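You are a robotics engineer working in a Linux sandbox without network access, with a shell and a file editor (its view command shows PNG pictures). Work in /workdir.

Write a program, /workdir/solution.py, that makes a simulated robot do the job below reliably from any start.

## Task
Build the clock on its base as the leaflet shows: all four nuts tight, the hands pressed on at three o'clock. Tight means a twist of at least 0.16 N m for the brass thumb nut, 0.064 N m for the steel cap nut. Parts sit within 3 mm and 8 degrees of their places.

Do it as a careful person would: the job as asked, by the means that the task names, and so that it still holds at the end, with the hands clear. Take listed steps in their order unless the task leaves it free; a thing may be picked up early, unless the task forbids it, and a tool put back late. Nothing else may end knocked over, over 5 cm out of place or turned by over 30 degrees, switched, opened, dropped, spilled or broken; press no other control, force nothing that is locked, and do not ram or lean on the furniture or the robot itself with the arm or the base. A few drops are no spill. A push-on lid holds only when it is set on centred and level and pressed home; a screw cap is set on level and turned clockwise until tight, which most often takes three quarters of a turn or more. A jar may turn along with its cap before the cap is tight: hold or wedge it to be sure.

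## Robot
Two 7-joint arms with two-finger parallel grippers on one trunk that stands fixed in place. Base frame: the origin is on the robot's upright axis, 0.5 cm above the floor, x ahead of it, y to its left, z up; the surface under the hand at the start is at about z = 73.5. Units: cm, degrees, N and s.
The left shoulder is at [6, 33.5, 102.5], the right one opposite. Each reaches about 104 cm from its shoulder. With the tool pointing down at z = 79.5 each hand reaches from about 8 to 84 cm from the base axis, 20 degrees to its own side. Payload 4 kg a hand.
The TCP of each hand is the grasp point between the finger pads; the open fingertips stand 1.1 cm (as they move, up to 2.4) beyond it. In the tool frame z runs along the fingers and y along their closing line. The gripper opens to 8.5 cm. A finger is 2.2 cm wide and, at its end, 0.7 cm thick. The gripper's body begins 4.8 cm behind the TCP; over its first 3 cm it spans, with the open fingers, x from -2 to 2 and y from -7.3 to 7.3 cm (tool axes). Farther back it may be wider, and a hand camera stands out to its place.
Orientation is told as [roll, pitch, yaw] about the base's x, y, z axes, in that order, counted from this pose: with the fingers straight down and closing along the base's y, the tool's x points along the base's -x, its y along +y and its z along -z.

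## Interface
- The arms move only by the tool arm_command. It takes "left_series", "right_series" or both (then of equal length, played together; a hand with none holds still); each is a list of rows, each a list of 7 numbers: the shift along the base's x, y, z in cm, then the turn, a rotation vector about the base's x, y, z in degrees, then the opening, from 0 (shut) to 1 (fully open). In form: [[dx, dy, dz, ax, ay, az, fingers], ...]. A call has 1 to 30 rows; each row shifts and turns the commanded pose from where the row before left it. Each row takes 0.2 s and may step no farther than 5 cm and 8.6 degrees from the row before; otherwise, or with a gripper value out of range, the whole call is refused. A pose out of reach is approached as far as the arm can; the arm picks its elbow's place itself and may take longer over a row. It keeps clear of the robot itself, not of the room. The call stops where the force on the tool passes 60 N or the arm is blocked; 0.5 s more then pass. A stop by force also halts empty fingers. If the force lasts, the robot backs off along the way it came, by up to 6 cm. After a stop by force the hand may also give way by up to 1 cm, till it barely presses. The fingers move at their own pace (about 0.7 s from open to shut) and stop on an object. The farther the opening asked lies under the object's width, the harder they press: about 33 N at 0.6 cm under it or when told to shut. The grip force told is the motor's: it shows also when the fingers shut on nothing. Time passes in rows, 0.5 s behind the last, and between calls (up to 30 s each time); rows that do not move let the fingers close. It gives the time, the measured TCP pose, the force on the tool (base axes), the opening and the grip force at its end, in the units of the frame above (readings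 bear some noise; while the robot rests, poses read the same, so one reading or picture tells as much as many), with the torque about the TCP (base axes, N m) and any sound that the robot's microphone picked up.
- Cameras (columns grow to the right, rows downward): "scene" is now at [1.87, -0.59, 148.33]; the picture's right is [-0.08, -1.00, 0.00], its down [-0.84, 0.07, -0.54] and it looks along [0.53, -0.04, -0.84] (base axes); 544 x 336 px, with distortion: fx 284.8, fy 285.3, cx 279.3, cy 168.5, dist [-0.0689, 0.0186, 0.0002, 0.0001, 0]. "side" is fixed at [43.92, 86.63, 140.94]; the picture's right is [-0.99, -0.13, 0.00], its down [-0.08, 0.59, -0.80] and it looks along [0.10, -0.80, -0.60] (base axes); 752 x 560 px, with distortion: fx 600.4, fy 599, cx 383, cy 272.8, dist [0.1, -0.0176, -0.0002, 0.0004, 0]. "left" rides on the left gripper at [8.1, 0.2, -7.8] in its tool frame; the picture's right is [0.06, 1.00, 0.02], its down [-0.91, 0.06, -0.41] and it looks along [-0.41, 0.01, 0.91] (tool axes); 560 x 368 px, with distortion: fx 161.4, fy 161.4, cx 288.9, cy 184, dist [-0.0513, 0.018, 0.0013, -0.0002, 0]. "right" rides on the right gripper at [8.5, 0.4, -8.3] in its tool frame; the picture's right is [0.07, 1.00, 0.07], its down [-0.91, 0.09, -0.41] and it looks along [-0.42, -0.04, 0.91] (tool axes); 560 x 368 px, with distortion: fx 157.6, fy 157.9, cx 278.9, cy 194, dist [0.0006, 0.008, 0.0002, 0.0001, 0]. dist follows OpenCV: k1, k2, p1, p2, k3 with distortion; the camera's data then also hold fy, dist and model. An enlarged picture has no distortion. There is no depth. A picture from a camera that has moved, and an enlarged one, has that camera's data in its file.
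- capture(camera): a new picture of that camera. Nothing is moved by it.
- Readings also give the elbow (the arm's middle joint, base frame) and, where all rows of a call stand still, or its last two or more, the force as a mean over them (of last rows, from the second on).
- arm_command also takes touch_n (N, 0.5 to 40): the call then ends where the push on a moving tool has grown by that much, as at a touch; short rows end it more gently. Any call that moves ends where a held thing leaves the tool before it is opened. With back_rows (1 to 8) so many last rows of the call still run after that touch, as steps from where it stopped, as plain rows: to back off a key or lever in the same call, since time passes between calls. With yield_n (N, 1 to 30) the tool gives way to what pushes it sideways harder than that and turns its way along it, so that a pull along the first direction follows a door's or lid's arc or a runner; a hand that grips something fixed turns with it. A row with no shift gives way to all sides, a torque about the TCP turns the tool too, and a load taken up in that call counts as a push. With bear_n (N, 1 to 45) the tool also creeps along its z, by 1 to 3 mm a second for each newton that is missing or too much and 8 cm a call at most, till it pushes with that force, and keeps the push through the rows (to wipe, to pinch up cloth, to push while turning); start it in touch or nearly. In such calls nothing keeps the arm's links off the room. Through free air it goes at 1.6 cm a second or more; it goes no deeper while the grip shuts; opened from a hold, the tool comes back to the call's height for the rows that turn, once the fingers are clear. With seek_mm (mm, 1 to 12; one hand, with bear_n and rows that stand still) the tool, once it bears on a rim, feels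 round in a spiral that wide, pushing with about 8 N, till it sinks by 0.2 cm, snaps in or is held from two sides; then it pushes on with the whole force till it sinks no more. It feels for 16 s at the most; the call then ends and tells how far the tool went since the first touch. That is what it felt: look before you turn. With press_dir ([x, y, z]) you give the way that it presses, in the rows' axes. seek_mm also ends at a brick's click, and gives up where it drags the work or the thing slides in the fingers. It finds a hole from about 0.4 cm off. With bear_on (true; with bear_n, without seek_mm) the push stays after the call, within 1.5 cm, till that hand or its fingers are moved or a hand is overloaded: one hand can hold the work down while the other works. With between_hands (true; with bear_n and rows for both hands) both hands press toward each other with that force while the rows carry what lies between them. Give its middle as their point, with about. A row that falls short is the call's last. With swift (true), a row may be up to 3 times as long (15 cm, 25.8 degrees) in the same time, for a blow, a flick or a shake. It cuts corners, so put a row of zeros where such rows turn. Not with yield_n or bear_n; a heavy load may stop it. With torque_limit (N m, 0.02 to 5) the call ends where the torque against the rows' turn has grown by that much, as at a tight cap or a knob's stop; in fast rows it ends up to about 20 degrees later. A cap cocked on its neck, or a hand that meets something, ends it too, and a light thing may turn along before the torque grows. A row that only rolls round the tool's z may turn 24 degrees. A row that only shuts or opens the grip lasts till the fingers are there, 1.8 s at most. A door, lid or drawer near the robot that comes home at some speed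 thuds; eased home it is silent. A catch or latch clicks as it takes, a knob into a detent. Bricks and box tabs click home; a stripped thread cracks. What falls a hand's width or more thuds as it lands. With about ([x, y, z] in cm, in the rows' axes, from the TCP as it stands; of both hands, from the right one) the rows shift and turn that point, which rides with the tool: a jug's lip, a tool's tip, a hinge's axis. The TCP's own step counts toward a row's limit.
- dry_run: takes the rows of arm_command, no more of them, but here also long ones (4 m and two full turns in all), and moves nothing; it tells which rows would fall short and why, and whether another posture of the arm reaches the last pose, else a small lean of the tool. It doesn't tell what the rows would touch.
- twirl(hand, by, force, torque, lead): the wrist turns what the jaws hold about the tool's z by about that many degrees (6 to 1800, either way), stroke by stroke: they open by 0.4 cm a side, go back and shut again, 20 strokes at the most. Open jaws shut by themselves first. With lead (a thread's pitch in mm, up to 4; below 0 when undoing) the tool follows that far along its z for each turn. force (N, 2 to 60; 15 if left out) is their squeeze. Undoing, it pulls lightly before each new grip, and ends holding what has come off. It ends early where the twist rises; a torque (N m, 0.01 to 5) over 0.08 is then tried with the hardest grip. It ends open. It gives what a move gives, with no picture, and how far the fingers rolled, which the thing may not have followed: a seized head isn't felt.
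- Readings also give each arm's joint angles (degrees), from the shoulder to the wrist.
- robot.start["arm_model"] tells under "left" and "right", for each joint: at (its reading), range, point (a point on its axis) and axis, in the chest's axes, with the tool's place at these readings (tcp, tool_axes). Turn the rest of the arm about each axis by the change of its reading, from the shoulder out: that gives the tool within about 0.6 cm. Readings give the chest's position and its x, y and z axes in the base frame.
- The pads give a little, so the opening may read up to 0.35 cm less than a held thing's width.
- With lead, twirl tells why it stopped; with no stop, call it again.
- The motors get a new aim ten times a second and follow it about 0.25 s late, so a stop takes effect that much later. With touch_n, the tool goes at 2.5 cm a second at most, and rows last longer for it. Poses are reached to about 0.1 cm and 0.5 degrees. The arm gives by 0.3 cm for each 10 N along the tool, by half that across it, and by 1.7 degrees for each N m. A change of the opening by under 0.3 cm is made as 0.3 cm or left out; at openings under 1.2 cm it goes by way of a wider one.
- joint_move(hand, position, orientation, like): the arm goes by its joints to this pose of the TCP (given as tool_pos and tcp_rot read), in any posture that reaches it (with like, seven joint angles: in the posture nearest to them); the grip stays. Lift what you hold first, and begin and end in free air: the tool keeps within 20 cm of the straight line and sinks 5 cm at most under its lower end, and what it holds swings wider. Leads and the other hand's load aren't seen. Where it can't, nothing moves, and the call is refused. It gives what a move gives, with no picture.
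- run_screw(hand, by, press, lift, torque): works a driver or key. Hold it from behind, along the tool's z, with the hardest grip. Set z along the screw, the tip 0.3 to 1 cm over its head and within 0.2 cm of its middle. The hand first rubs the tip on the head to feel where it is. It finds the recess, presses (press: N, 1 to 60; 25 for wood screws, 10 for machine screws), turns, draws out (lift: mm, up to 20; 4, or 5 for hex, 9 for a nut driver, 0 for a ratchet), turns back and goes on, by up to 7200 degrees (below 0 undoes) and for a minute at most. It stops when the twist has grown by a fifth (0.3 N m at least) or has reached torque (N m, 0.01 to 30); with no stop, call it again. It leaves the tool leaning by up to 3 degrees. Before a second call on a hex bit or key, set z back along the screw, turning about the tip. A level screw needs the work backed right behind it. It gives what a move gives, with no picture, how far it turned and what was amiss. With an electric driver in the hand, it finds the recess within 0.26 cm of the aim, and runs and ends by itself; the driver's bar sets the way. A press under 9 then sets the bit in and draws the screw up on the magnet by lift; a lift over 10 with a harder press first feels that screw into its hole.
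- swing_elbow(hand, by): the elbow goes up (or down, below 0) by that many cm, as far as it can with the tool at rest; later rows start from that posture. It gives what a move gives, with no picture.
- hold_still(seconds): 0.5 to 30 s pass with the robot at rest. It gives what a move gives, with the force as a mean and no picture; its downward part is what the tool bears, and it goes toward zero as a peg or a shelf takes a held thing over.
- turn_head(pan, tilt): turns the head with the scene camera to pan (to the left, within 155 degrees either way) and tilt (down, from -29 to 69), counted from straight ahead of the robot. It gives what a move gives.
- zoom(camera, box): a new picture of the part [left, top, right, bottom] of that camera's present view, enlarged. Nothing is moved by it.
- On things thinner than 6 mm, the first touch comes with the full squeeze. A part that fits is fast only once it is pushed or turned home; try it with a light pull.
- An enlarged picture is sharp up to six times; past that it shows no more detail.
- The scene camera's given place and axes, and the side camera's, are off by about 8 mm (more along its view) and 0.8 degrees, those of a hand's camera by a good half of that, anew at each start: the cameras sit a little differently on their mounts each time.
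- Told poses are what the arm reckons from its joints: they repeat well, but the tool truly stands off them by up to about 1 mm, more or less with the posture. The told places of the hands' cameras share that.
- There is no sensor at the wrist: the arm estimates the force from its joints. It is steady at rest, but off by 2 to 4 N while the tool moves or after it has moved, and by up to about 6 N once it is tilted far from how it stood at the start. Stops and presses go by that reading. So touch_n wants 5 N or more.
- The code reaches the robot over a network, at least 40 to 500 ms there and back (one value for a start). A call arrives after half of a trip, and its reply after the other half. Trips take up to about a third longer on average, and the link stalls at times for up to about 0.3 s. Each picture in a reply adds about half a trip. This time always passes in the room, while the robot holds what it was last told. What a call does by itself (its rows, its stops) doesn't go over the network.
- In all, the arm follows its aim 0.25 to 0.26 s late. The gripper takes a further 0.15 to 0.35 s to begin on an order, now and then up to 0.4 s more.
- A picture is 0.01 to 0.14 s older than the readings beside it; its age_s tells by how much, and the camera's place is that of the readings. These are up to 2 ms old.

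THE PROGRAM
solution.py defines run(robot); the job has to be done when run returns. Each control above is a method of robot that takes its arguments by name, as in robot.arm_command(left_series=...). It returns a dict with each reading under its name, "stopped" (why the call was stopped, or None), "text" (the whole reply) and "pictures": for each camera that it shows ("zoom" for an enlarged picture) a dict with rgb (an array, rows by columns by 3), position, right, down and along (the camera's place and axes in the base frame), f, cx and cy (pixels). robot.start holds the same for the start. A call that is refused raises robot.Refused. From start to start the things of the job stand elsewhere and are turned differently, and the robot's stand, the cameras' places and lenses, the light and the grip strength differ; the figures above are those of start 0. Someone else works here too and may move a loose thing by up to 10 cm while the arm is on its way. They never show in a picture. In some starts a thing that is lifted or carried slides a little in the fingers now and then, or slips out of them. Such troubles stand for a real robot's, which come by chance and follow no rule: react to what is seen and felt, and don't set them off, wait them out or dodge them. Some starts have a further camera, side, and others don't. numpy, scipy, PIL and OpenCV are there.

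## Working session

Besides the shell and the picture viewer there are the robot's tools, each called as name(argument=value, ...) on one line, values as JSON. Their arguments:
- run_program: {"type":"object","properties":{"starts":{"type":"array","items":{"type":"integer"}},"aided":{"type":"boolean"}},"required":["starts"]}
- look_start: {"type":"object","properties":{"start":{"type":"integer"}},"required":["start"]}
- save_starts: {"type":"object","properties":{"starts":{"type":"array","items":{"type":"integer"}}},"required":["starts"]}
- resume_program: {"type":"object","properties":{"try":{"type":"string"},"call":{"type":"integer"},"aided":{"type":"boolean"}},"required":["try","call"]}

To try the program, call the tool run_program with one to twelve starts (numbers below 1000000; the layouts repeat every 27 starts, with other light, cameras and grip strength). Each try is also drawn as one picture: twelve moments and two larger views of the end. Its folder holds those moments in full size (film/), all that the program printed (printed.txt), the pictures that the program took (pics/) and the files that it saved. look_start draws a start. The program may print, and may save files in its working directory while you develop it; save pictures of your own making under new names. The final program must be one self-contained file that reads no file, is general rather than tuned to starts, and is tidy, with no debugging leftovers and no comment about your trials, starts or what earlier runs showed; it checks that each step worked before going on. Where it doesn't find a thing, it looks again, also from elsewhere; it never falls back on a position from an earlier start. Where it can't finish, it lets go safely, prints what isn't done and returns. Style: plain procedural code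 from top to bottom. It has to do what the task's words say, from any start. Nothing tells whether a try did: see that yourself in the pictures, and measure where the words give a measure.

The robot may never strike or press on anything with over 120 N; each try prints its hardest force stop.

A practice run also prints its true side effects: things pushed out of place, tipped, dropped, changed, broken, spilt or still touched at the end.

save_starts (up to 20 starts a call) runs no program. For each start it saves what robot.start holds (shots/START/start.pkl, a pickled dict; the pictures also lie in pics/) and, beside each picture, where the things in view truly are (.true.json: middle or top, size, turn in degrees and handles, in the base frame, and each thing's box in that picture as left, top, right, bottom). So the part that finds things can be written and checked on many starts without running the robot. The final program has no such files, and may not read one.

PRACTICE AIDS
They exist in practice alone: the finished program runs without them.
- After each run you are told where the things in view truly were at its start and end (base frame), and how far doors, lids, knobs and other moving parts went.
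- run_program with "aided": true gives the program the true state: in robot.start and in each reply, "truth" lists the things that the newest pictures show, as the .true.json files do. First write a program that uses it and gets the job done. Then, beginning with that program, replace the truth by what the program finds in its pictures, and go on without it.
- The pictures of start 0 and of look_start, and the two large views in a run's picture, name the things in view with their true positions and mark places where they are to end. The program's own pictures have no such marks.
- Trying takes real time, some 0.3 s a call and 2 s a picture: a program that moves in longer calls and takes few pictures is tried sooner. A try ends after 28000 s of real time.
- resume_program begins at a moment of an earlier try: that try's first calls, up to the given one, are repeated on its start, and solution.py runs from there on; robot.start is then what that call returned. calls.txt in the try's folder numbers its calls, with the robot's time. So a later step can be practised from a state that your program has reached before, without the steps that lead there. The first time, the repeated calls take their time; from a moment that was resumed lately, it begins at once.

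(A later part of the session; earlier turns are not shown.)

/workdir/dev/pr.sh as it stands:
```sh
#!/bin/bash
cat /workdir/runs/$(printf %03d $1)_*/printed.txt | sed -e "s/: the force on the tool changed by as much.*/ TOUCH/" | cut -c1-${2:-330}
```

```bash
cd /workdir; dev/pr.sh 11 200 | grep -v "nut \[ *11\|settle" | head -100
```

```text
released [51.86, 6.94, 92.59] [0.2, 0.2, -19.9] F [-0.9, -0.6, 0.0] M [0.04, -0.09, -0.08] op 2.83 0.0
grip [52.6, -17.31, 84.7] [-0.3, 30.1, -100.3] F [-0.8, -2.1, -1.4] M [0.23, 0.14, 0.01] op 2.24 32.9
stroke0 299.5 [51.88, -16.35, 84.7] [-0.3, 30.0, 149.7] F [-6.3, -0.4, -0.2] M [-0.14, -0.35, 0.17] op 2.13 32.8
grip [52.42, -17.27, 84.6] [-0.3, 30.1, -99.9] F [-4.1, 0.3, -0.1] M [-0.03, -0.03, 0.05] op 2.27 33.0
stroke1 313.1 [52.02, -16.45, 84.57] [0.1, 29.6, 149.9] F [-7.0, -4.0, 1.2] M [0.04, -0.16, 0.16] op 2.27 32.4
grip [52.35, -17.23, 84.53] [-0.1, 29.9, -100.3] F [-3.1, 0.1, 1.2] M [-0.12, 0.07, 0.07] op 2.27 32.6
stroke2 326.1 [51.99, -16.43, 84.51] [0.4, 29.9, 149.6] F [-7.2, -5.0, 1.1] M [0.03, 0.2, 0.14] op 2.27 33.1
grip [52.35, -17.2, 84.53] [-0.3, 29.7, -100.3] F [-2.6, 0.0, 0.2] M [-0.03, 0.14, 0.08] op 2.24 33.0
stroke3 339.6 [52.08, -16.52, 84.54] [0.2, 29.3, 149.6] F [-9.1, -4.3, 0.6] M [0.05, -0.01, 0.24] op 2.13 33.3
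grip [52.3, -17.28, 84.47] [-0.6, 30.1, -100.5] F [-3.9, -0.6, 0.0] M [0.11, 0.14, 0.0] op 2.13 32.2
stroke4 352.7 [51.94, -16.45, 84.44] [0.5, 29.6, 149.7] F [-9.7, -5.3, 2.7] M [-0.14, 0.14, 0.1] op 2.13 32.6
grip [52.25, -17.34, 84.36] [-0.4, 29.8, -100.5] F [-3.9, -0.4, 0.2] M [0.24, 0.19, 0.15] op 2.13 32.5
stroke5 366.1 [51.92, -16.43, 84.32] [0.6, 29.1, 149.4] F [-11.3, -5.4, 4.3] M [0.11, 0.13, 0.16] op 2.13 33.0
grip [52.28, -17.23, 84.33] [-0.1, 29.8, -100.4] F [-5.8, 0.0, 1.1] M [0.25, 0.07, 0.04] op 2.13 32.9
stroke6 379.9 [52.05, -16.47, 84.3] [0.8, 29.1, 149.5] F [-12.5, -6.4, 4.9] M [0.28, 0.08, 0.12] op 2.13 32.7
   TRUE brass thumb nut [-11.92   0.24   8.67] -8.0 0 [8.07 9.17]
grip [52.32, -17.38, 84.24] [-0.4, 29.8, -100.4] F [-5.5, 0.3, 0.2] M [0.11, 0.08, -0.07] op 2.21 32.9
['stopped in row 8 (right hand): the torque grew by the amount asked; the commanded pose is now the measured one']
stroke7 392.3 [52.02, -16.95, 84.27] [0.0, 29.7, -152.8] F [1.8, -0.1, -2.1] M [0.03, -0.06, 0.11] op 2.16 33.2
   TRUE brass thumb nut [-11.92   0.24   8.67] -38.0 0 [8.07 9.17]
grip [52.34, -17.3, 84.41] [-0.2, 29.9, -100.1] F [-3.0, 1.2, -1.8] M [0.07, 0.12, -0.04] op 2.21 33.2
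['stopped in row 3 (right hand): the torque grew by the amount asked; the commanded pose is now the measured one']
stroke8 401.6 [52.3, -17.09, 84.39] [0.0, 30.2, -108.3] F [-1.5, 0.4, 1.1] M [0.12, 0.15, 0.23] op 2.16 32.6
   TRUE brass thumb nut [-11.92   0.24   8.67] -38.0 0 [8.07 9.17]
grip [52.33, -17.37, 84.38] [-0.8, 30.1, -100.6] F [-3.5, -1.7, 0.4] M [0.29, 0.16, -0.05] op 2.21 33.0
['stopped in row 3 (right hand): the torque grew by the amount asked; the commanded pose is now the measured one']
stroke9 410.3 [52.27, -17.16, 84.37] [0.1, 30.2, -109.1] F [-1.0, -1.0, 1.0] M [0.26, -0.03, 0.31] op 2.16 32.6
   TRUE brass thumb nut [-11.92   0.24   8.67] -38.0 0 [8.07 9.17]
grip [52.33, -17.32, 84.43] [-0.6, 30.3, -100.0] F [-3.3, -0.5, 0.0] M [0.22, 0.12, -0.14] op 2.21 32.5
['stopped in row 9 (right hand): the torque grew by the amount asked; the commanded pose is now the measured one']
stroke10 420.6 [52.5, -16.69, 84.45] [-0.5, 30.8, -155.3] F [-0.2, 2.5, 0.9] M [0.06, 0.01, -0.06] op 2.16 32.5
   TRUE brass thumb nut [-11.92   0.24   8.67] -38.0 0 [8.07 9.17]
force [52.52, -16.56, 84.46] [-0.3, 30.6, -124.4] F [-1.0, 6.5, -1.5] M [-0.22, -0.08, 0.05] op 2.24 32.5
   TRUE clock base [-0.12  0.14  6.27] 91.0 0 [-0.03 12.57]
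   TRUE brass thumb nut [-11.92   0.24   8.67] -38.0 0 [8.07 9.17]
['stopped in row 4 (right hand): the held thing left the tool; the commanded pose is now the measured one']
force [53.25, -16.35, 84.98] [0.0, 32.1, -150.1] F [-0.7, 0.9, 0.0] M [-0.31, 0.12, -0.1] op 0.0 23.7
   TRUE clock base [-0.12  0.14  6.27] 91.0 0 [-0.03 12.57]
   TRUE brass thumb nut [-11.92   0.24   8.67] -38.0 0 [8.07 9.17]
force [53.37, -16.57, 85.05] [0.0, 31.9, -175.0] F [2.1, -0.5, 1.1] M [-0.09, -0.02, 0.02] op 0.0 23.4
   TRUE clock base [-0.12  0.14  6.27] 91.0 0 [-0.03 12.57]
   TRUE brass thumb nut [-11.92   0.24   8.67] -38.0 0 [8.07 9.17]
released [53.27, -16.57, 92.58] [0.0, 32.0, -175.0] F [-0.6, -0.1, -0.2] M [-0.18, -0.04, -0.1] op 2.88 0.0
163.9221122264862
hw seen [0.038 0.03  0.012] 0.85
gripped [28.19, -22.8, 76.72] [-0.1, 0.2, -119.8] F [-0.8, -0.2, -0.6] M [-0.19, -0.06, 0.03] op 1.48 33.0
hw in hand [ 0.06  -0.036  1.547] [ 0.06  -0.036  0.   ] 0.79
hw pin [-0.146 -0.129 -0.051] 0.42
hw in hand [ 0.032 -0.011  1.547] [-0.027  0.025 -0.   ] 0.75
over [52.08, -5.07, 89.31] [0.3, -0.2, -120.0] F [-0.7, 0.5, 0.5] M [-0.2, -0.07, 0.07] op 1.48 33.3
down [52.08, -5.07, 84.81] [0.2, 0.0, -120.0] F [-1.2, -1.7, 8.0] M [0.08, 0.31, 0.11] op 1.48 33.5
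foot 8.133
released [52.03, -5.07, 92.58] [-0.1, -0.3, -120.0] F [-0.6, -0.9, -0.8] M [0.09, 0.0, -0.13] op 2.07 0.1
   TRUE small hour wheel [-0.12  0.14  8.87] -81.0 0 [8.07 9.67]
hand seen [ 0.026  0.025 -0.097] 0.68
gripped [64.29, -49.83, 76.06] [-0.1, -0.2, 145.0] F [0.3, -0.5, 1.7] M [0.0, 0.15, 0.11] op 1.48 32.6
hand in hand [0.088 0.01  1.746] [ 0.088  0.01  -0.   ] 0.53
hand pin [-0.136 -0.127  0.029] 0.7
hand in hand [-0.016  0.     1.746] [-0.104 -0.01   0.   ] 0.52
over [52.12, -4.99, 88.92] [0.0, 0.0, -87.8] F [-0.7, -1.0, 1.1] M [0.03, -0.06, 0.16] op 1.48 33.0
down [52.15, -5.01, 85.91] [0.0, 0.0, -87.8] F [-1.1, -0.4, 3.8] M [-0.13, 0.01, 0.12] op 1.48 32.8
foot 9.734 9.65
   TRUE short hour hand [ 2.08  0.07 10.27] 92.0 0 [ 9.87 10.77]
['heard: snap', "stopped in row 4 (right hand) TOUCH
down [52.12, -5.04, 85.81] [-0.1, -0.1, -87.8] F [-0.3, -1.3, -1.5] M [-0.2, 0.0, 0.12] op 1.48 32.7
foot 9.634 9.65
   TRUE short hour hand [ 1.98  0.07 10.17] 92.0 0 [ 9.77 10.67]
["stopped in row 4 (right hand) TOUCH
down [52.12, -5.04, 85.81] [0.0, 0.0, -87.8] F [-0.5, -0.5, -0.2] M [-0.18, 0.0, 0.1] op 1.48 33.3
foot 9.634 9.65
   TRUE short hour hand [ 1.98  0.07 10.17] 92.0 0 [ 9.77 10.67]
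["stopped in row 4 (right hand) TOUCH
down [52.12, -5.04, 85.81] [0.0, 0.0, -87.8] F [-0.5, 0.3, -0.1] M [-0.18, -0.01, 0.1] op 1.48 32.8
foot 9.634 9.65
   TRUE short hour hand [ 1.98  0.07 10.17] 92.0 0 [ 9.77 10.67]
["stopped in row 6 (right hand) TOUCH
pull [52.12, -5.04, 85.81] [0.0, 0.0, -87.8] F [-1.0, -0.9, -1.8] M [-0.17, -0.02, 0.1] op 1.48 32.5
   TRUE short hour hand [ 1.98  0.07 10.17] 92.0 0 [ 9.77 10.67]
released [52.11, -4.99, 92.54] [0.0, 0.0, -87.8] F [-1.8, -0.6, 0.5] M [-0.07, -0.3, -0.14] op 2.07 0.0
   TRUE short hour hand [ 1.98  0.07 10.17] 92.0 0 [ 9.77 10.67]
hand seen [ 0.042 -0.01  -0.047] 0.62
gripped [36.85, -41.63, 76.1] [-0.2, -0.1, 154.0] F [-1.9, 0.9, -0.6] M [-0.19, -0.2, 0.09] op 1.48 33.3
hand in hand [-0.072  0.07   1.746] [-0.072  0.07  -0.   ] 0.5
hand pin [-0.156 -0.096 -0.021] 0.73
hand in hand [-0.133  0.003  1.746] [-0.062 -0.067  0.   ] 0.68
over [52.21, -5.02, 88.91] [0.0, 0.0, -177.7] F [-1.8, -1.8, -0.9] M [0.04, -0.21, 0.0] op 1.48 32.8
["stopped in row 18 (right hand) TOUCH
down [52.17, -4.97, 86.85] [0.0, 0.0, -177.7] F [-1.2, -0.6, 0.6] M [-0.13, 0.01, 0.17] op 1.48 32.6
foot 10.674 10.55
   TRUE short hour hand [ 1.98  0.07 10.17] 92.0 0 [ 9.77 10.67]
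   TRUE long minute hand [-0.21  3.35 11.27] 93.0 0 [10.77 11.77]
['heard: snap', "stopped in row 4 (right hand) TOUCH
down [52.14, -4.98, 86.73] [-0.1, 0.0, -177.7] F [-1.3, -1.2, 0.4] M [-0.07, 0.0, 0.16] op 1.48 32.8
foot 10.554 10.55
   TRUE short hour hand [ 1.98  0.07 10.17] 92.0 0 [ 9.77 10.67]
   TRUE long minute hand [-0.21  3.35 11.07] 93.0 0 [10.67 11.57]
["stopped in row 4 (right hand) TOUCH
down [52.15, -4.99, 86.73] [-0.1, 0.0, -177.7] F [-1.4, -1.1, 0.2] M [-0.05, 0.04, 0.17] op 1.48 33.2
foot 10.554 10.55
   TRUE short hour hand [ 1.98  0.07 10.17] 92.0 0 [ 9.77 10.67]
```

```bash
cd /workdir && ls -la . dev runs shots | head -120 && cat dev/lib0.py
```

```text
.:
total 56
drwxr-xr-x  7 agent agent  4096 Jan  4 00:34 .
drwxr-xr-x 22 root  root   4096 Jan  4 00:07 ..
drwxr-xr-x  2 agent agent  4096 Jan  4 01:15 dev
-rw-r--r--  1 agent agent   525 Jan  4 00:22 mont.py
drwxr-xr-x  2 agent agent  4096 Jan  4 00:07 pics
drwxr-xr-x 12 agent agent  4096 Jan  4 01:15 runs
drwxr-xr-x 16 agent agent  4096 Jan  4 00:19 shots
-rw-r--r--  1 agent agent 17508 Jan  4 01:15 solution.py
drwxr-xr-x  3 agent agent  4096 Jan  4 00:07 start0

dev:
total 100
drwxr-xr-x 2 agent agent 4096 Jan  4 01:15 .
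drwxr-xr-x 7 agent agent 4096 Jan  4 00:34 ..
-rw-r--r-- 1 agent agent 1878 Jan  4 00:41 ba0.py
-rw-r--r-- 1 agent agent 1505 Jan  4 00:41 ba1.py
-rw-r--r-- 1 agent agent  862 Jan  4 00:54 ba2.py
-rw-r--r-- 1 agent agent 1322 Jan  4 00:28 e1.py
-rw-r--r-- 1 agent agent 1386 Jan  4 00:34 e2.py
-rw-r--r-- 1 agent agent 1667 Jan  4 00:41 e3.py
-rw-r--r-- 1 agent agent  878 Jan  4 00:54 e4.py
-rw-r--r-- 1 agent agent  920 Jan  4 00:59 e5.py
-rw-r--r-- 1 agent agent 1150 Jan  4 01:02 e6.py
-rw-r--r-- 1 agent agent  898 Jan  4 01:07 e7.py
-rw-r--r-- 1 agent agent 1546 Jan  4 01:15 e8.py
-rw-r--r-- 1 agent agent 3409 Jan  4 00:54 geo.py
-rw-r--r-- 1 agent agent 2264 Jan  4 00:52 geo2.py
-rw-r--r-- 1 agent agent 1275 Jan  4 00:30 kin_test.py
-rw-r--r-- 1 agent agent  940 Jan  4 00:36 lg.py
-rw-r--r-- 1 agent agent 5433 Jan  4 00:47 lib0.py
-rw-r--r-- 1 agent agent 5751 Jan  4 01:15 lib1.py
-rwxr-xr-x 1 agent agent  148 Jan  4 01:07 pr.sh
-rw-r--r-- 1 agent agent 1035 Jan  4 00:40 tri0.py
-rw-r--r-- 1 agent agent 4778 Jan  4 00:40 vis0.py

runs:
total 48
drwxr-xr-x 12 agent agent 4096 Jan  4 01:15 .
drwxr-xr-x  7 agent agent 4096 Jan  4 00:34 ..
drwxr-xr-x  4 agent agent 4096 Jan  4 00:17 001_start0
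drwxr-xr-x  4 agent agent 4096 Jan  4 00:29 003_start1
drwxr-xr-x  4 agent agent 4096 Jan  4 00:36 004_start0
drwxr-xr-x  4 agent agent 4096 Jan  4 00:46 005_start0
drwxr-xr-x  4 agent agent 4096 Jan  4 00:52 006_start27
drwxr-xr-x  4 agent agent 4096 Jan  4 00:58 007_start27
drwxr-xr-x  4 agent agent 4096 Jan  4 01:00 008_start27
drwxr-xr-x  4 agent agent 4096 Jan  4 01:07 009_start0
drwxr-xr-x  4 agent agent 4096 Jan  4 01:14 010_start0
drwxr-xr-x  4 agent agent 4096 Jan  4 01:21 011_start0

shots:
total 64
drwxr-xr-x 16 agent agent 4096 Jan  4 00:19 .
drwxr-xr-x  7 agent agent 4096 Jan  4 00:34 ..
drwxr-xr-x  3 agent agent 4096 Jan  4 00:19 0
drwxr-xr-x  3 agent agent 4096 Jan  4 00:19 1
drwxr-xr-x  3 agent agent 4096 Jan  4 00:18 10
drwxr-xr-x  3 agent agent 4096 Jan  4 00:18 11
drwxr-xr-x  3 agent agent 4096 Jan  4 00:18 12
drwxr-xr-x  3 agent agent 4096 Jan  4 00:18 13
drwxr-xr-x  3 agent agent 4096 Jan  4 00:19 2
drwxr-xr-x  3 agent agent 4096 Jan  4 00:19 3
drwxr-xr-x  3 agent agent 4096 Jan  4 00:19 4
drwxr-xr-x  3 agent agent 4096 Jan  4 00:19 5
drwxr-xr-x  3 agent agent 4096 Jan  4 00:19 6
drwxr-xr-x  3 agent agent 4096 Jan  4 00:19 7
drwxr-xr-x  3 agent agent 4096 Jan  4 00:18 8
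drwxr-xr-x  3 agent agent 4096 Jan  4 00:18 9
import time, pickle
import numpy as np, cv2
from scipy.spatial.transform import Rotation as Rot
R0=np.diag([-1.,1.,-1.])
class S: pass
G=S(); G.log=[]
def init(robot):
    G.robot=robot; G.r=robot.start; G.open={h:min(1,robot.start[h+'_opening']/8.5) for h in ('left','right')}
def pose(h,r=None):
    r=r or G.r
    return np.array(r[h+'_tool_pos'],float), Rot.from_euler('xyz',r[h+'_tcp_rot'],degrees=True).as_matrix()
def rz(a): return Rot.from_euler('z',a,degrees=True).as_matrix()
def cmd(h,rows,**k):
    G.r=G.robot.arm_command(**{h+'_series':[[float(x) for x in r] for r in rows]},**k); return G.r
def go(h,p=None,yaw=None,op=None,R=None,step=4.0,still=0,**k):
    p0,Rm=pose(h)
    if op is not None: G.open[h]=op/8.5
    d=np.zeros(3) if p is None else np.array(p)-p0
    if yaw is not None: R=rz(yaw)
    w=np.zeros(3) if R is None else Rot.from_matrix(R@Rm.T).as_rotvec(degrees=True)
    n=int(max(1,np.ceil(np.linalg.norm(d)/step),np.ceil(np.linalg.norm(w)/8)))
    rows=[[*(d/n),*(w/n),G.open[h]]]*n+[[0]*6+[G.open[h]]]*still
    for i in range(0,len(rows),30): r=cmd(h,rows[i:i+30],**k)
    return r
def show(h,tag=''):
    r=G.r
    print(tag,'t',r['time'],r[h+'_tool_pos'],r[h+'_tcp_rot'],'F',r[h+'_force'],'M',r[h+'_moment'],'op',r[h+'_opening'],r[h+'_grasp_force'],'stop:',r['stopped'])
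def keep(tag,r):
    for c,p in r['pictures'].items():
        G.log.append(dict(tag=tag,cam=c,pic=dict(p),read={k:v for k,v in G.r.items() if k not in('pictures','truth','arm_model')},truth=r.get('truth')))
def save(): pickle.dump(G.log,open('log.pkl','wb'))
def project(pic,P):
    P=np.asarray(P,float)-pic['position']
    x=P@pic['right']/(P@pic['along']); y=P@pic['down']/(P@pic['along'])
    if 'dist' in pic:
        k1,k2,p1,p2,k3=pic['dist']; r2=x*x+y*y; k=1+k1*r2+k2*r2*r2+k3*r2**3
        x,y=x*k+2*p1*x*y+p2*(r2+2*x*x), y*k+p1*(r2+2*y*y)+2*p2*x*y
    return np.stack([pic['f']*x+pic['cx'],pic.get('fy',pic['f'])*y+pic['cy']],-1)
def zoom_at(cam,pic,P,half,tag=''):
    c=project(pic,P); d=(np.array(P)-pic['position'])@pic['along']; s=pic['f']*half/d
    H,W=pic['rgb'].shape[:2]
    b=[max(0,c[0]-s*W/H),max(0,c[1]-s),min(W,c[0]+s*W/H),min(H,c[1]+s)]
    r=G.robot.zoom(camera=cam,box=[int(round(x)) for x in b]); keep(tag,r); return r['pictures']['zoom']
def cap(cam,tag=''):
    r=G.robot.capture(camera=cam); keep(tag,r); return r['pictures'][cam]
def truth(r=None):
    T={}
    for t in (r or G.robot.start)['truth']:
        n=t['name']; 
        while n in T: n+='+'
        T[n]=t
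    return T
def tool_R(psi,th):
    p,t=np.radians([psi,th])
    x=np.array([np.cos(t)*np.cos(p),np.cos(t)*np.sin(p),np.sin(t)]); z=np.array([np.sin(t)*np.cos(p),np.sin(t)*np.sin(p),-np.cos(t)])
    return np.column_stack([x,np.cross(z,x),z])
def fk(h,q):
    m=G.model[h];R=np.eye(3);t=np.array(G.chest);pts=[];axs=[]
    for i in range(7):
        a=np.array(m['axis'][i]);p=np.array(m['point'][i])
        pts.append(R@p+t);axs.append(R@a)
        Ri=cv2.Rodrigues(a/np.linalg.norm(a)*np.radians(q[i]-m['at'][i]))[0]
        t=t+R@(p-Ri@p);R=R@Ri
    return R@np.array(m['tcp'])+t, R@np.array(m['tool_axes']).T, np.array(pts),np.array(axs)
def ik(h,p,R):
    from scipy.optimize import least_squares
    rng=np.array(G.model[h]['range']); sg=1 if h=='left' else -1
    w=np.array(p)-31*R[:,2]; az=np.degrees(np.arctan2(w[1]-33.5*sg,w[0]-6))
    psi=np.degrees(np.arctan2(R[0,1],-R[1,1]))
    q0=np.array([-sg*az,55,0,70,0,40,np.clip(-sg*((psi-az+180)%360-180),-170,170)])
    def f(q):
        a,B,_,_=fk(h,q)
        return np.r_[a-p,30*cv2.Rodrigues(B@R.T)[0].ravel(),0.001*q[2],0.0007*q[4]]
    s=least_squares(f,q0,bounds=(rng[:,0]+1,rng[:,1]-1))
    return s.x,np.linalg.norm(s.fun[:6])
def jmove(h,p,psi,th):
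    R=tool_R(psi,th); q,e=ik(h,p,R)
    G.r=G.robot.joint_move(hand=h,position=[float(x) for x in p],orientation=[float(x) for x in Rot.from_matrix(R@R0.T).as_euler('xyz',degrees=True)],like=[float(x) for x in q])
    print('jmove',q.round(0),round(e,2),G.r[h+'_joint angles'])
def mv(h,p,psi,th,**k):
    r=go(h,p,R=tool_R(psi,th)@R0.T,**k)
    ex=[l for l in r['text'].split('\n') if not l.startswith(('left_','right_','time','chest','head'))]
    if ex: print(ex)
    return r
_init=init
def init(robot):
    _init(robot)
    if 'arm_model' in robot.start: G.model=robot.start['arm_model']
    G.chest=robot.start['chest position']
def angles(h):
    p,Rm=pose(h); R=Rm@R0; sg=1 if h=='left' else -1
    psi=np.degrees(np.arctan2(R[0,1],-R[1,1])); th=np.degrees(np.arctan2(R[2,0],-R[2,2]))
    az=np.degrees(np.arctan2(p[1]-33.5*sg,p[0]-6))
    return p,R,az+(psi-az+180)%360-180,th
def mv(h,p=None,psi=None,th=None,op=None,still=0,step=4.,**k):
    p0,R,psi0,th0=angles(h)
    p=p0 if p is None else np.array(p,float); psi=psi0 if psi is None else psi; th=th0 if th is None else th
    if op is not None: G.open[h]=op/8.5
    n=int(max(1,np.ceil(np.linalg.norm(p-p0)/step),np.ceil(np.hypot(psi-psi0,th-th0)/7.5))); rows=[]
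    for i in range(1,n+1):
        Rn=tool_R(psi0+(psi-psi0)*i/n,th0+(th-th0)*i/n)
        rows.append([*((p-p0)/n),*Rot.from_matrix(Rn@R.T).as_rotvec(degrees=True),G.open[h]]); R=Rn
    rows+=[[0]*6+[G.open[h]]]*still
    for i in range(0,len(rows),30):
        r=cmd(h,rows[i:i+30],**k); extra(r)
    return r
def extra(r):
    ex=[l for l in r['text'].split('\n') if not l.startswith(('left_','right_','time','chest','head')) and 'joints allow' not in l]
    if ex: print(ex)
```

```bash
cd /workdir && cat dev/vis0.py dev/lib1.py; cat dev/lg.py; cat dev/pr.sh; cat mont.py
```

```text
import numpy as np, cv2
from scipy.optimize import least_squares
def rodr(v): return cv2.Rodrigues(np.asarray(v,float))[0]
def view_of(pic,corr=None):
    A=np.column_stack([pic['right'],pic['down'],pic['along']]); U,_,V=np.linalg.svd(A)
    img=cv2.GaussianBlur(np.sqrt(pic['rgb'].astype(np.float32)+4),(0,0),1.0)
    v=dict(rgb=pic['rgb'],told=(np.array(pic['position'],float),U@V),f=pic['f'],fy=pic.get('fy',pic['f']),cx=pic['cx'],cy=pic['cy'],dist=pic.get('dist'),
           gx=cv2.Sobel(img,cv2.CV_32F,1,0)/8,gy=cv2.Sobel(img,cv2.CV_32F,0,1)/8)
    return mounted(v,np.zeros(6) if corr is None else corr)
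def mounted(v,c):
    o,A=v['told']; return dict(v,o=o+A@c[:3],A=A@rodr(c[3:]))
def proj(v,P):
    Q=(np.asarray(P,float)-v['o'])@v['A']; z=np.maximum(Q[...,2],0.1); x,y=Q[...,0]/z,Q[...,1]/z
    if v['dist'] is not None:
        k1,k2,p1,p2,k3=v['dist']; r2=x*x+y*y; k=1+k1*r2+k2*r2*r2+k3*r2**3
        x,y=x*k+2*p1*x*y+p2*(r2+2*x*x), y*k+p1*(r2+2*y*y)+2*p2*x*y
    return np.stack([v['f']*x+v['cx'],v['fy']*y+v['cy']],-1)
def ray(v,uv):
    x=(np.asarray(uv,float)-[v['cx'],v['cy']])/[v['f'],v['fy']]
    if v['dist'] is not None:
        x=cv2.undistortPointsIter(x.reshape(-1,1,2),np.eye(3),np.asarray(v['dist'],float),None,None,(3,40,1e-8)).reshape(x.shape)
    d=np.concatenate([x,np.ones(x.shape[:-1]+(1,))],-1)@v['A'].T
    return d/np.linalg.norm(d,axis=-1,keepdims=True)
def hit(v,uv,z):
    d=ray(v,uv); return v['o']+d*((z-v['o'][2])/d[...,2:])
def samp(img,uv):
    m=np.asarray(uv,np.float32); sh=m.shape[:-1]
    out=cv2.remap(img,m.reshape(-1,sh[-1],2),None,cv2.INTER_LINEAR)
    return out.reshape(sh+img.shape[2:])
def circle(r,z,n=32,c=(0,0),a0=0,a1=360):
    a=np.radians(a0+(np.arange(n)+.5)*(a1-a0)/n)
    return np.column_stack([c[0]+r*np.cos(a),c[1]+r*np.sin(a),0*a+z,-np.sin(a),np.cos(a),0*a])
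def line(a,b,n):
    a,b=np.array(a,float),np.array(b,float); t=(np.arange(n)[:,None]+.5)/n
    return np.hstack([a+(b-a)*t,np.tile((b-a)/np.linalg.norm(b-a),(n,1))])
def poly(pts,z,step,closed=True):
    pts=[(*p,z) for p in pts]; pr=zip(pts,pts[1:]+(pts[:1] if closed else []))
    return np.vstack([line(a,b,max(1,int(round(np.linalg.norm(np.subtract(a,b))/step)))) for a,b in pr])
def placed(E,p,R):
    return np.hstack([E[:,:3]@R.T+p,E[:,3:]@R.T])
def yawm(a): return rodr([0,0,np.radians(a)])
def outline(v,E):
    uv=proj(v,E[:,:3]); t=proj(v,E[:,:3]+0.01*E[:,3:])-uv
    t/=np.linalg.norm(t,axis=1,keepdims=True)+1e-12
    return uv,np.column_stack([t[:,1],-t[:,0]])
def strength(v,uv,n):
    gx,gy=samp(v['gx'],uv),samp(v['gy'],uv); n=n.astype(np.float32)
    a=np.linalg.norm(gx*n[...,:1]+gy*n[...,1:],axis=-1); b=np.linalg.norm(gx*n[...,1:]-gy*n[...,:1],axis=-1)
    return np.maximum(a-b,0)
def shift_search(v,E,rad,step=1.0,k=0.15):
    uv,n=outline(v,E); g=np.arange(-rad,rad+.01,step); D=np.stack(np.meshgrid(g,g),-1).reshape(-1,1,2)
    D=D[np.linalg.norm(D[:,0],axis=1)<=rad]
    s=strength(v,uv+D,n); s=(s/(s+k)).mean(1); i=s.argmax()
    return D[i,0],s[i]
def snap(v,E,sig):
    uv,n=outline(v,E); t=np.arange(-int(6*sig+2),int(6*sig+2)+1)*0.5
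    s=strength(v,uv[:,None]+t[None,:,None]*n[:,None],n[:,None])
    m=s[:,1:-1]; pk=(m>=s[:,:-2])&(m>s[:,2:])
    q=pk*m/(m+.15)*np.exp(-.5*(t[1:-1]/sig)**2); i=q.argmax(1); r=np.arange(len(uv))
    a,b,c=s[r,i],s[r,i+1],s[r,i+2]
    d=t[i+1]+0.25*np.clip((c-a)/np.maximum(2*b-a-c,1e-6),-1,1)
    return uv+d[:,None]*n,n,q[r,i]
def fit(fn,x0,prior,sigs=(3,2,1.5,1.2)):
    """fn(x)-> list of (view, edges)"""
    x=np.array(x0,float)
    for sg in sigs:
        S=[snap(v,E,sg) for v,E in fn(x)]
        def res(y): return np.concatenate([((proj(v,E[:,:3])-t)*n).sum(1) for (v,E),(t,n,w) in zip(fn(y),S)])
        w0=np.concatenate([s[2] for s in S]); r=res(x)
        J=np.column_stack([(res(x+1e-4*e)-r)/1e-4 for e in np.eye(len(x))]); d=np.zeros(len(x)); P=np.diag(1/np.square(prior)*np.ones(len(x)))
        for _ in range(4):
            w=w0/(1+((r+J@d)/(0.6*sg))**2)
            d=np.linalg.solve(J.T@(J*w[:,None])+P,-J.T@(w*r)+P@(x0-x))
        x=x+d
    return x,[snap(v,E,1.2)[2].mean() for v,E in fn(x)]
def draw(v,Es,sc=1,box=None):
    im=cv2.resize(v['rgb'],None,fx=sc,fy=sc,interpolation=cv2.INTER_CUBIC)
    for E in Es:
        for u in (proj(v,E[:,:3])+.5)*sc-.5:
            x,y=int(round(u[0])),int(round(u[1]))
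            if 0<=x<im.shape[1] and 0<=y<im.shape[0]: im[y,x]=(255,0,255)
    return im
def crop(v,Es,c,half,size=200):
    sc=size/2/half; M=np.array([[sc,0,size/2-sc*c[0]],[0,sc,size/2-sc*c[1]]])
    im=cv2.warpAffine(v['rgb'],M,(size,size),flags=cv2.INTER_CUBIC)
    for E in Es:
        for u in proj(v,E[:,:3])*sc+M[:,2]:
            x,y=int(round(u[0])),int(round(u[1]))
            if 0<=x<size and 0<=y<size: im[y,x]=(255,0,255)
    return im
np.set_printoptions(precision=3,suppress=True,linewidth=150)
CORR={'left':np.array([-0.111,-0.613,-0.193,-0.022,0.008,-0.004]),'right':np.array([-0.281,-0.14,-0.34,0.002,-0.004,0.005])}
PINS=dict(A=(11.77,0,9.5),B=(-11.77,0,9.5),anchor=(9.88,0,7.5),esc=(6.9,0,7.5),third=(3.64,0,7.5),cen=(0,0,12.55),barrel=(-4.44,0,5.32),bell=(-10.47,5,8.2))
TZ=73.27; I3=np.eye(3); UP=np.array([0,0,1.])
def basept(p): return yawm(91.94)@p+[52.24,-4.88,TZ]
def tipz(op): return 2.45-(5.715-np.sqrt(5.715**2-(op/2-.55)**2))
def tool(h):
    p,R=pose(h); return p,R@R0
def look(h,P,half,tag=''):
    p=cap(h,tag+'_full'); return view_of(zoom_at(h,p,P,half,tag),CORR[h])
def settle(h,p,psi,th,n=4,verbose=False):
    for i in range(n):
        mv(h,p,psi,th); q,R,a,b=angles(h)
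        e=np.degrees(np.linalg.norm(cv2.Rodrigues(R@tool_R(psi,th).T)[0]))
        if verbose: print('   settle',q-p,round(e,2))
        if np.linalg.norm(q-p)<.02 and e<.25: break
def pin_edges(v,P,r1=.2,r2=.295,h=.1):
    a=np.degrees(np.arctan2(*(P-v['o'])[1::-1]))
    s=np.array([-np.sin(np.radians(a)),np.cos(np.radians(a)),0])*r2
    return placed(np.vstack([circle(r1,0,24),circle(r2,-h,16,a0=a-90,a1=a+90),line(s-[0,0,h],s-[0,0,.6],6),line(-s-[0,0,h],-s-[0,0,.6],6)]),P,I3)
def spot(v,efn,P,rad):
    s=v['f']/np.linalg.norm(P-v['o']); d,sc=shift_search(v,efn(v,P),rad*s,1.5); p=hit(v,proj(v,P)+d,P[2])
    y,q=fit(lambda y:[(v,efn(v,p+[y[0],y[1],0]))],np.zeros(2),[.2,.2],(2,1.5,1)); return p+[y[0],y[1],0],q[0]
def tri(obs):
    M=0;b=0
    for v,p in obs:
        d=(p-v['o'])/np.linalg.norm(p-v['o']); Q=I3-np.outer(d,d); M=M+Q; b=b+Q@p
    return np.linalg.solve(M,b)
def rings(*rs): return lambda v,P: placed(np.vstack([circle(r,0,32) for r in rs]),P,I3)
def two_views(h,efn,P,psi,th,hover,tag,rad=.3):
    R=tool_R(psi,th); obs=[]
    for off in (5,0):
        mv(h,P+UP*hover-R[:,2]*2.4+R[:,1]*off,psi,th); v=look(h,P,2.5,tag); p,q=spot(v,efn,P,rad); obs.append((v,p))
    Q=tri(obs); print(tag,'seen',Q-P,round(q,2)); return Q
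def pick(h,P,efn,width,depth,psi,th=0,tag='',pre=None):
    R=tool_R(psi,th); mv(h,[*tool(h)[0][:2],TZ+19]); mv(h,[*P[:2],TZ+19],psi,th,op=8.5)
    P=two_views(h,efn,P,psi,th,5,tag)
    g=P-UP*depth-R[:,2]*tipz(width)+R[:,0]*min(.7,th/40)
    mv(h,g+UP*2.5,psi,th,op=pre or min(8.5,width+1.5),still=3); settle(h,g,psi,th,verbose=tag=='barrel')
    mv(h,op=0,still=3); show(h,'gripped')
    cmd(h,[[0,0,1,0,0,0,0]]*4); return in_hand(h,efn,R.T@(P-g),tag)
def in_hand(h,efn,L,tag):
    p,R=tool(h); v=look(h,p+R@L,3,tag+'_held'); q,s=spot(v,efn,p+R@L,.3); L2=R.T@(q-p); print(tag,'in hand',L2,L2-L,round(s,2)); return L2
def over(h,L,efn,pin,height,psi,th=0,tag=''):
    P=basept(PINS[pin]); R=tool_R(psi,th); zc=TZ+16.5+height
    mv(h,[*tool(h)[0][:2],zc]); back=-tool_R(psi,0)[:,0]*4; obs=[]
    for off in (4,-1):
        mv(h,np.r_[P[:2],zc]+back+R[:,1]*off,psi,th); v=look(h,P,2.5,tag+'_pin'); p,q=spot(v,pin_edges,P,.25); obs.append((v,p))
    Q=tri(obs); print(tag,'pin',Q-P,round(q,2))
    mv(h,[*(Q-R@L)[:2],zc],psi,th); mv(h,Q+UP*(height+.5)-R@L,psi,th); L=in_hand(h,efn,L,tag)
    settle(h,Q+UP*(height+.2)-R@L,psi,th,verbose=True); show(h,'over'); return Q,L
def down(h,dz,f=6,step=.25,**k):
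    n=int(np.ceil(dz/step))
    for i in range(0,n,30):
        r=cmd(h,[[0,0,-dz/n,0,0,0,G.open[h]]]*min(30,n-i),touch_n=f,**k); extra(r); show(h,'down')
        if r['stopped']: break
def foot(h,L,height):
    p,R=tool(h); return round((p+R@L)[2]-height-TZ,3)
def tr(h,*names):
    r=G.robot.capture(camera='scene')
    for t in r['truth']:
        if any(n in t['name'] for n in names): print('   TRUE',t['name'],yawm(-91.94)@(np.array(t['centre'])-basept([0,0,0])),t['yaw'],t['tilt'],np.array(t['foot_top_z'])-TZ)
def release(h,width,d=.6):
    mv(h,op=width+d,still=3); mv(h,[*tool(h)[0][:2],TZ+19],step=2); show(h,'released')
def shift(h,d,step=4.,**k):
    n=int(max(1,np.ceil(np.linalg.norm(d)/step))); r=cmd(h,[[*(np.array(d)/n),0,0,0,G.open[h]]]*n,**k); extra(r); return r
def settle(h,p,psi,th,n=4,verbose=False,L=np.zeros(3)):
    mv(h,p-tool_R(psi,th)@L,psi,th)
    for i in range(n):
        q,R=tool(h); e=p-q-R@L
        if verbose: print('   settle',e)
        if np.hypot(*e[:2])<.025 and abs(e[2])<.06: break
        cmd(h,[[e[0],e[1],e[2]+.3,0,0,0,G.open[h]],[0,0,-.3,0,0,0,G.open[h]]])
def over(h,L,efn,pin,height,psi,th=0,tag=''):
    P=basept(PINS[pin]); R=tool_R(psi,th); zc=TZ+16.5+height
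    mv(h,[*tool(h)[0][:2],zc]); back=-tool_R(psi,0)[:,0]*4; obs=[]
    for off in (4,-3):
        mv(h,np.r_[P[:2],zc]+back+R[:,1]*off,psi,th); v=look(h,P,2.5,tag+'_pin'); p,q=spot(v,pin_edges,P,.25); obs.append((v,p))
    Q=tri(obs); print(tag,'pin',Q-P,round(q,2))
    mv(h,[*(Q-R@L)[:2],zc],psi,th); mv(h,Q+UP*(height+.5)-R@L,psi,th); L=in_hand(h,efn,L,tag)
    settle(h,Q+UP*(height+.2),psi,th,verbose=True,L=L); show(h,'over'); return Q,L
def tr(h,*names):
    r=G.robot.capture(camera='scene')
    for t in r['truth']:
        p=yawm(-91.94)@(np.array(t['centre'])-basept([0,0,0]))
        if any(n in t['name'] for n in names) and np.hypot(*p[:2])<16: print('   TRUE',t['name'],p.round(2),t['yaw'],t['tilt'],np.array(t['foot_top_z'])-TZ)
def show(h,tag=''):
    r=G.r
    print(tag,r[h+'_tool_pos'],r[h+'_tcp_rot'],'F',r[h+'_force'],'M',r[h+'_moment'],'op',r[h+'_opening'],r[h+'_grasp_force'])
_mv=mv
def mv(h,p=None,psi=None,th=None,op=None,still=1,**k): return _mv(h,p,psi,th,op,still,**k)
def arc(h,C,deg,dz=0,step=8.3,**k):
    p,R=tool(h); n=int(np.ceil(abs(deg)/step)); rows=[]; r=p-C; r[2]=0
    for i in range(n):
        r2=yawm(deg/n)@r; rows.append([*(r2-r)[:2],dz/n,0,0,deg/n,G.open[h]]); r=r2
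    r=cmd(h,rows,**k); extra(r); return r
def jaws(h,op):
    G.open[h]=op/8.5; r=cmd(h,[[0]*6+[op/8.5]]); extra(r)
import pickle,sys,glob,numpy as np
from PIL import Image, ImageDraw
def load(n): return pickle.load(open(glob.glob(f'/workdir/runs/{int(n):03d}_*/log.pkl')[0],'rb'))
def sheet(ims,out,cols=3,scale=1,labels=None):
    ims=[Image.fromarray(i) for i in ims]
    if scale!=1: ims=[i.resize((int(i.width*scale),int(i.height*scale)),Image.LANCZOS) for i in ims]
    w=max(i.width for i in ims);h=max(i.height for i in ims)
    M=Image.new('RGB',(w*min(cols,len(ims)),h*((len(ims)+cols-1)//cols)))
    for k,i in enumerate(ims):
        if labels: ImageDraw.Draw(i).text((3,3),str(labels[k]),fill=(255,255,0))
        M.paste(i,((k%cols)*w,(k//cols)*h))
    M.save(out)
if __name__=='__main__':
    import re
    L=[e for e in load(sys.argv[1]) if re.fullmatch(sys.argv[2],e['tag'])]
    sheet([e['pic']['rgb'] for e in L],'/tmp/a.png',int(sys.argv[3]) if len(sys.argv)>3 else 3,float(sys.argv[4]) if len(sys.argv)>4 else 1,[e['tag'] for e in L])
#!/bin/bash
cat /workdir/runs/$(printf %03d $1)_*/printed.txt | sed -e "s/: the force on the tool changed by as much.*/ TOUCH/" | cut -c1-${2:-330}
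import sys
from PIL import Image
def mont(files,out,cols=2,scale=1.0):
    ims=[Image.open(f).convert('RGB') for f in files]
    ims=[i.resize((int(i.width*scale),int(i.height*scale)),Image.LANCZOS) for i in ims]
    w=max(i.width for i in ims);h=max(i.height for i in ims)
    rows=(len(ims)+cols-1)//cols
    M=Image.new('RGB',(w*cols,h*rows))
    for k,i in enumerate(ims): M.paste(i,((k%cols)*w,(k//cols)*h))
    M.save(out)
if __name__=='__main__':
    mont(sys.argv[4:],sys.argv[1],int(sys.argv[2]),float(sys.argv[3]))
```

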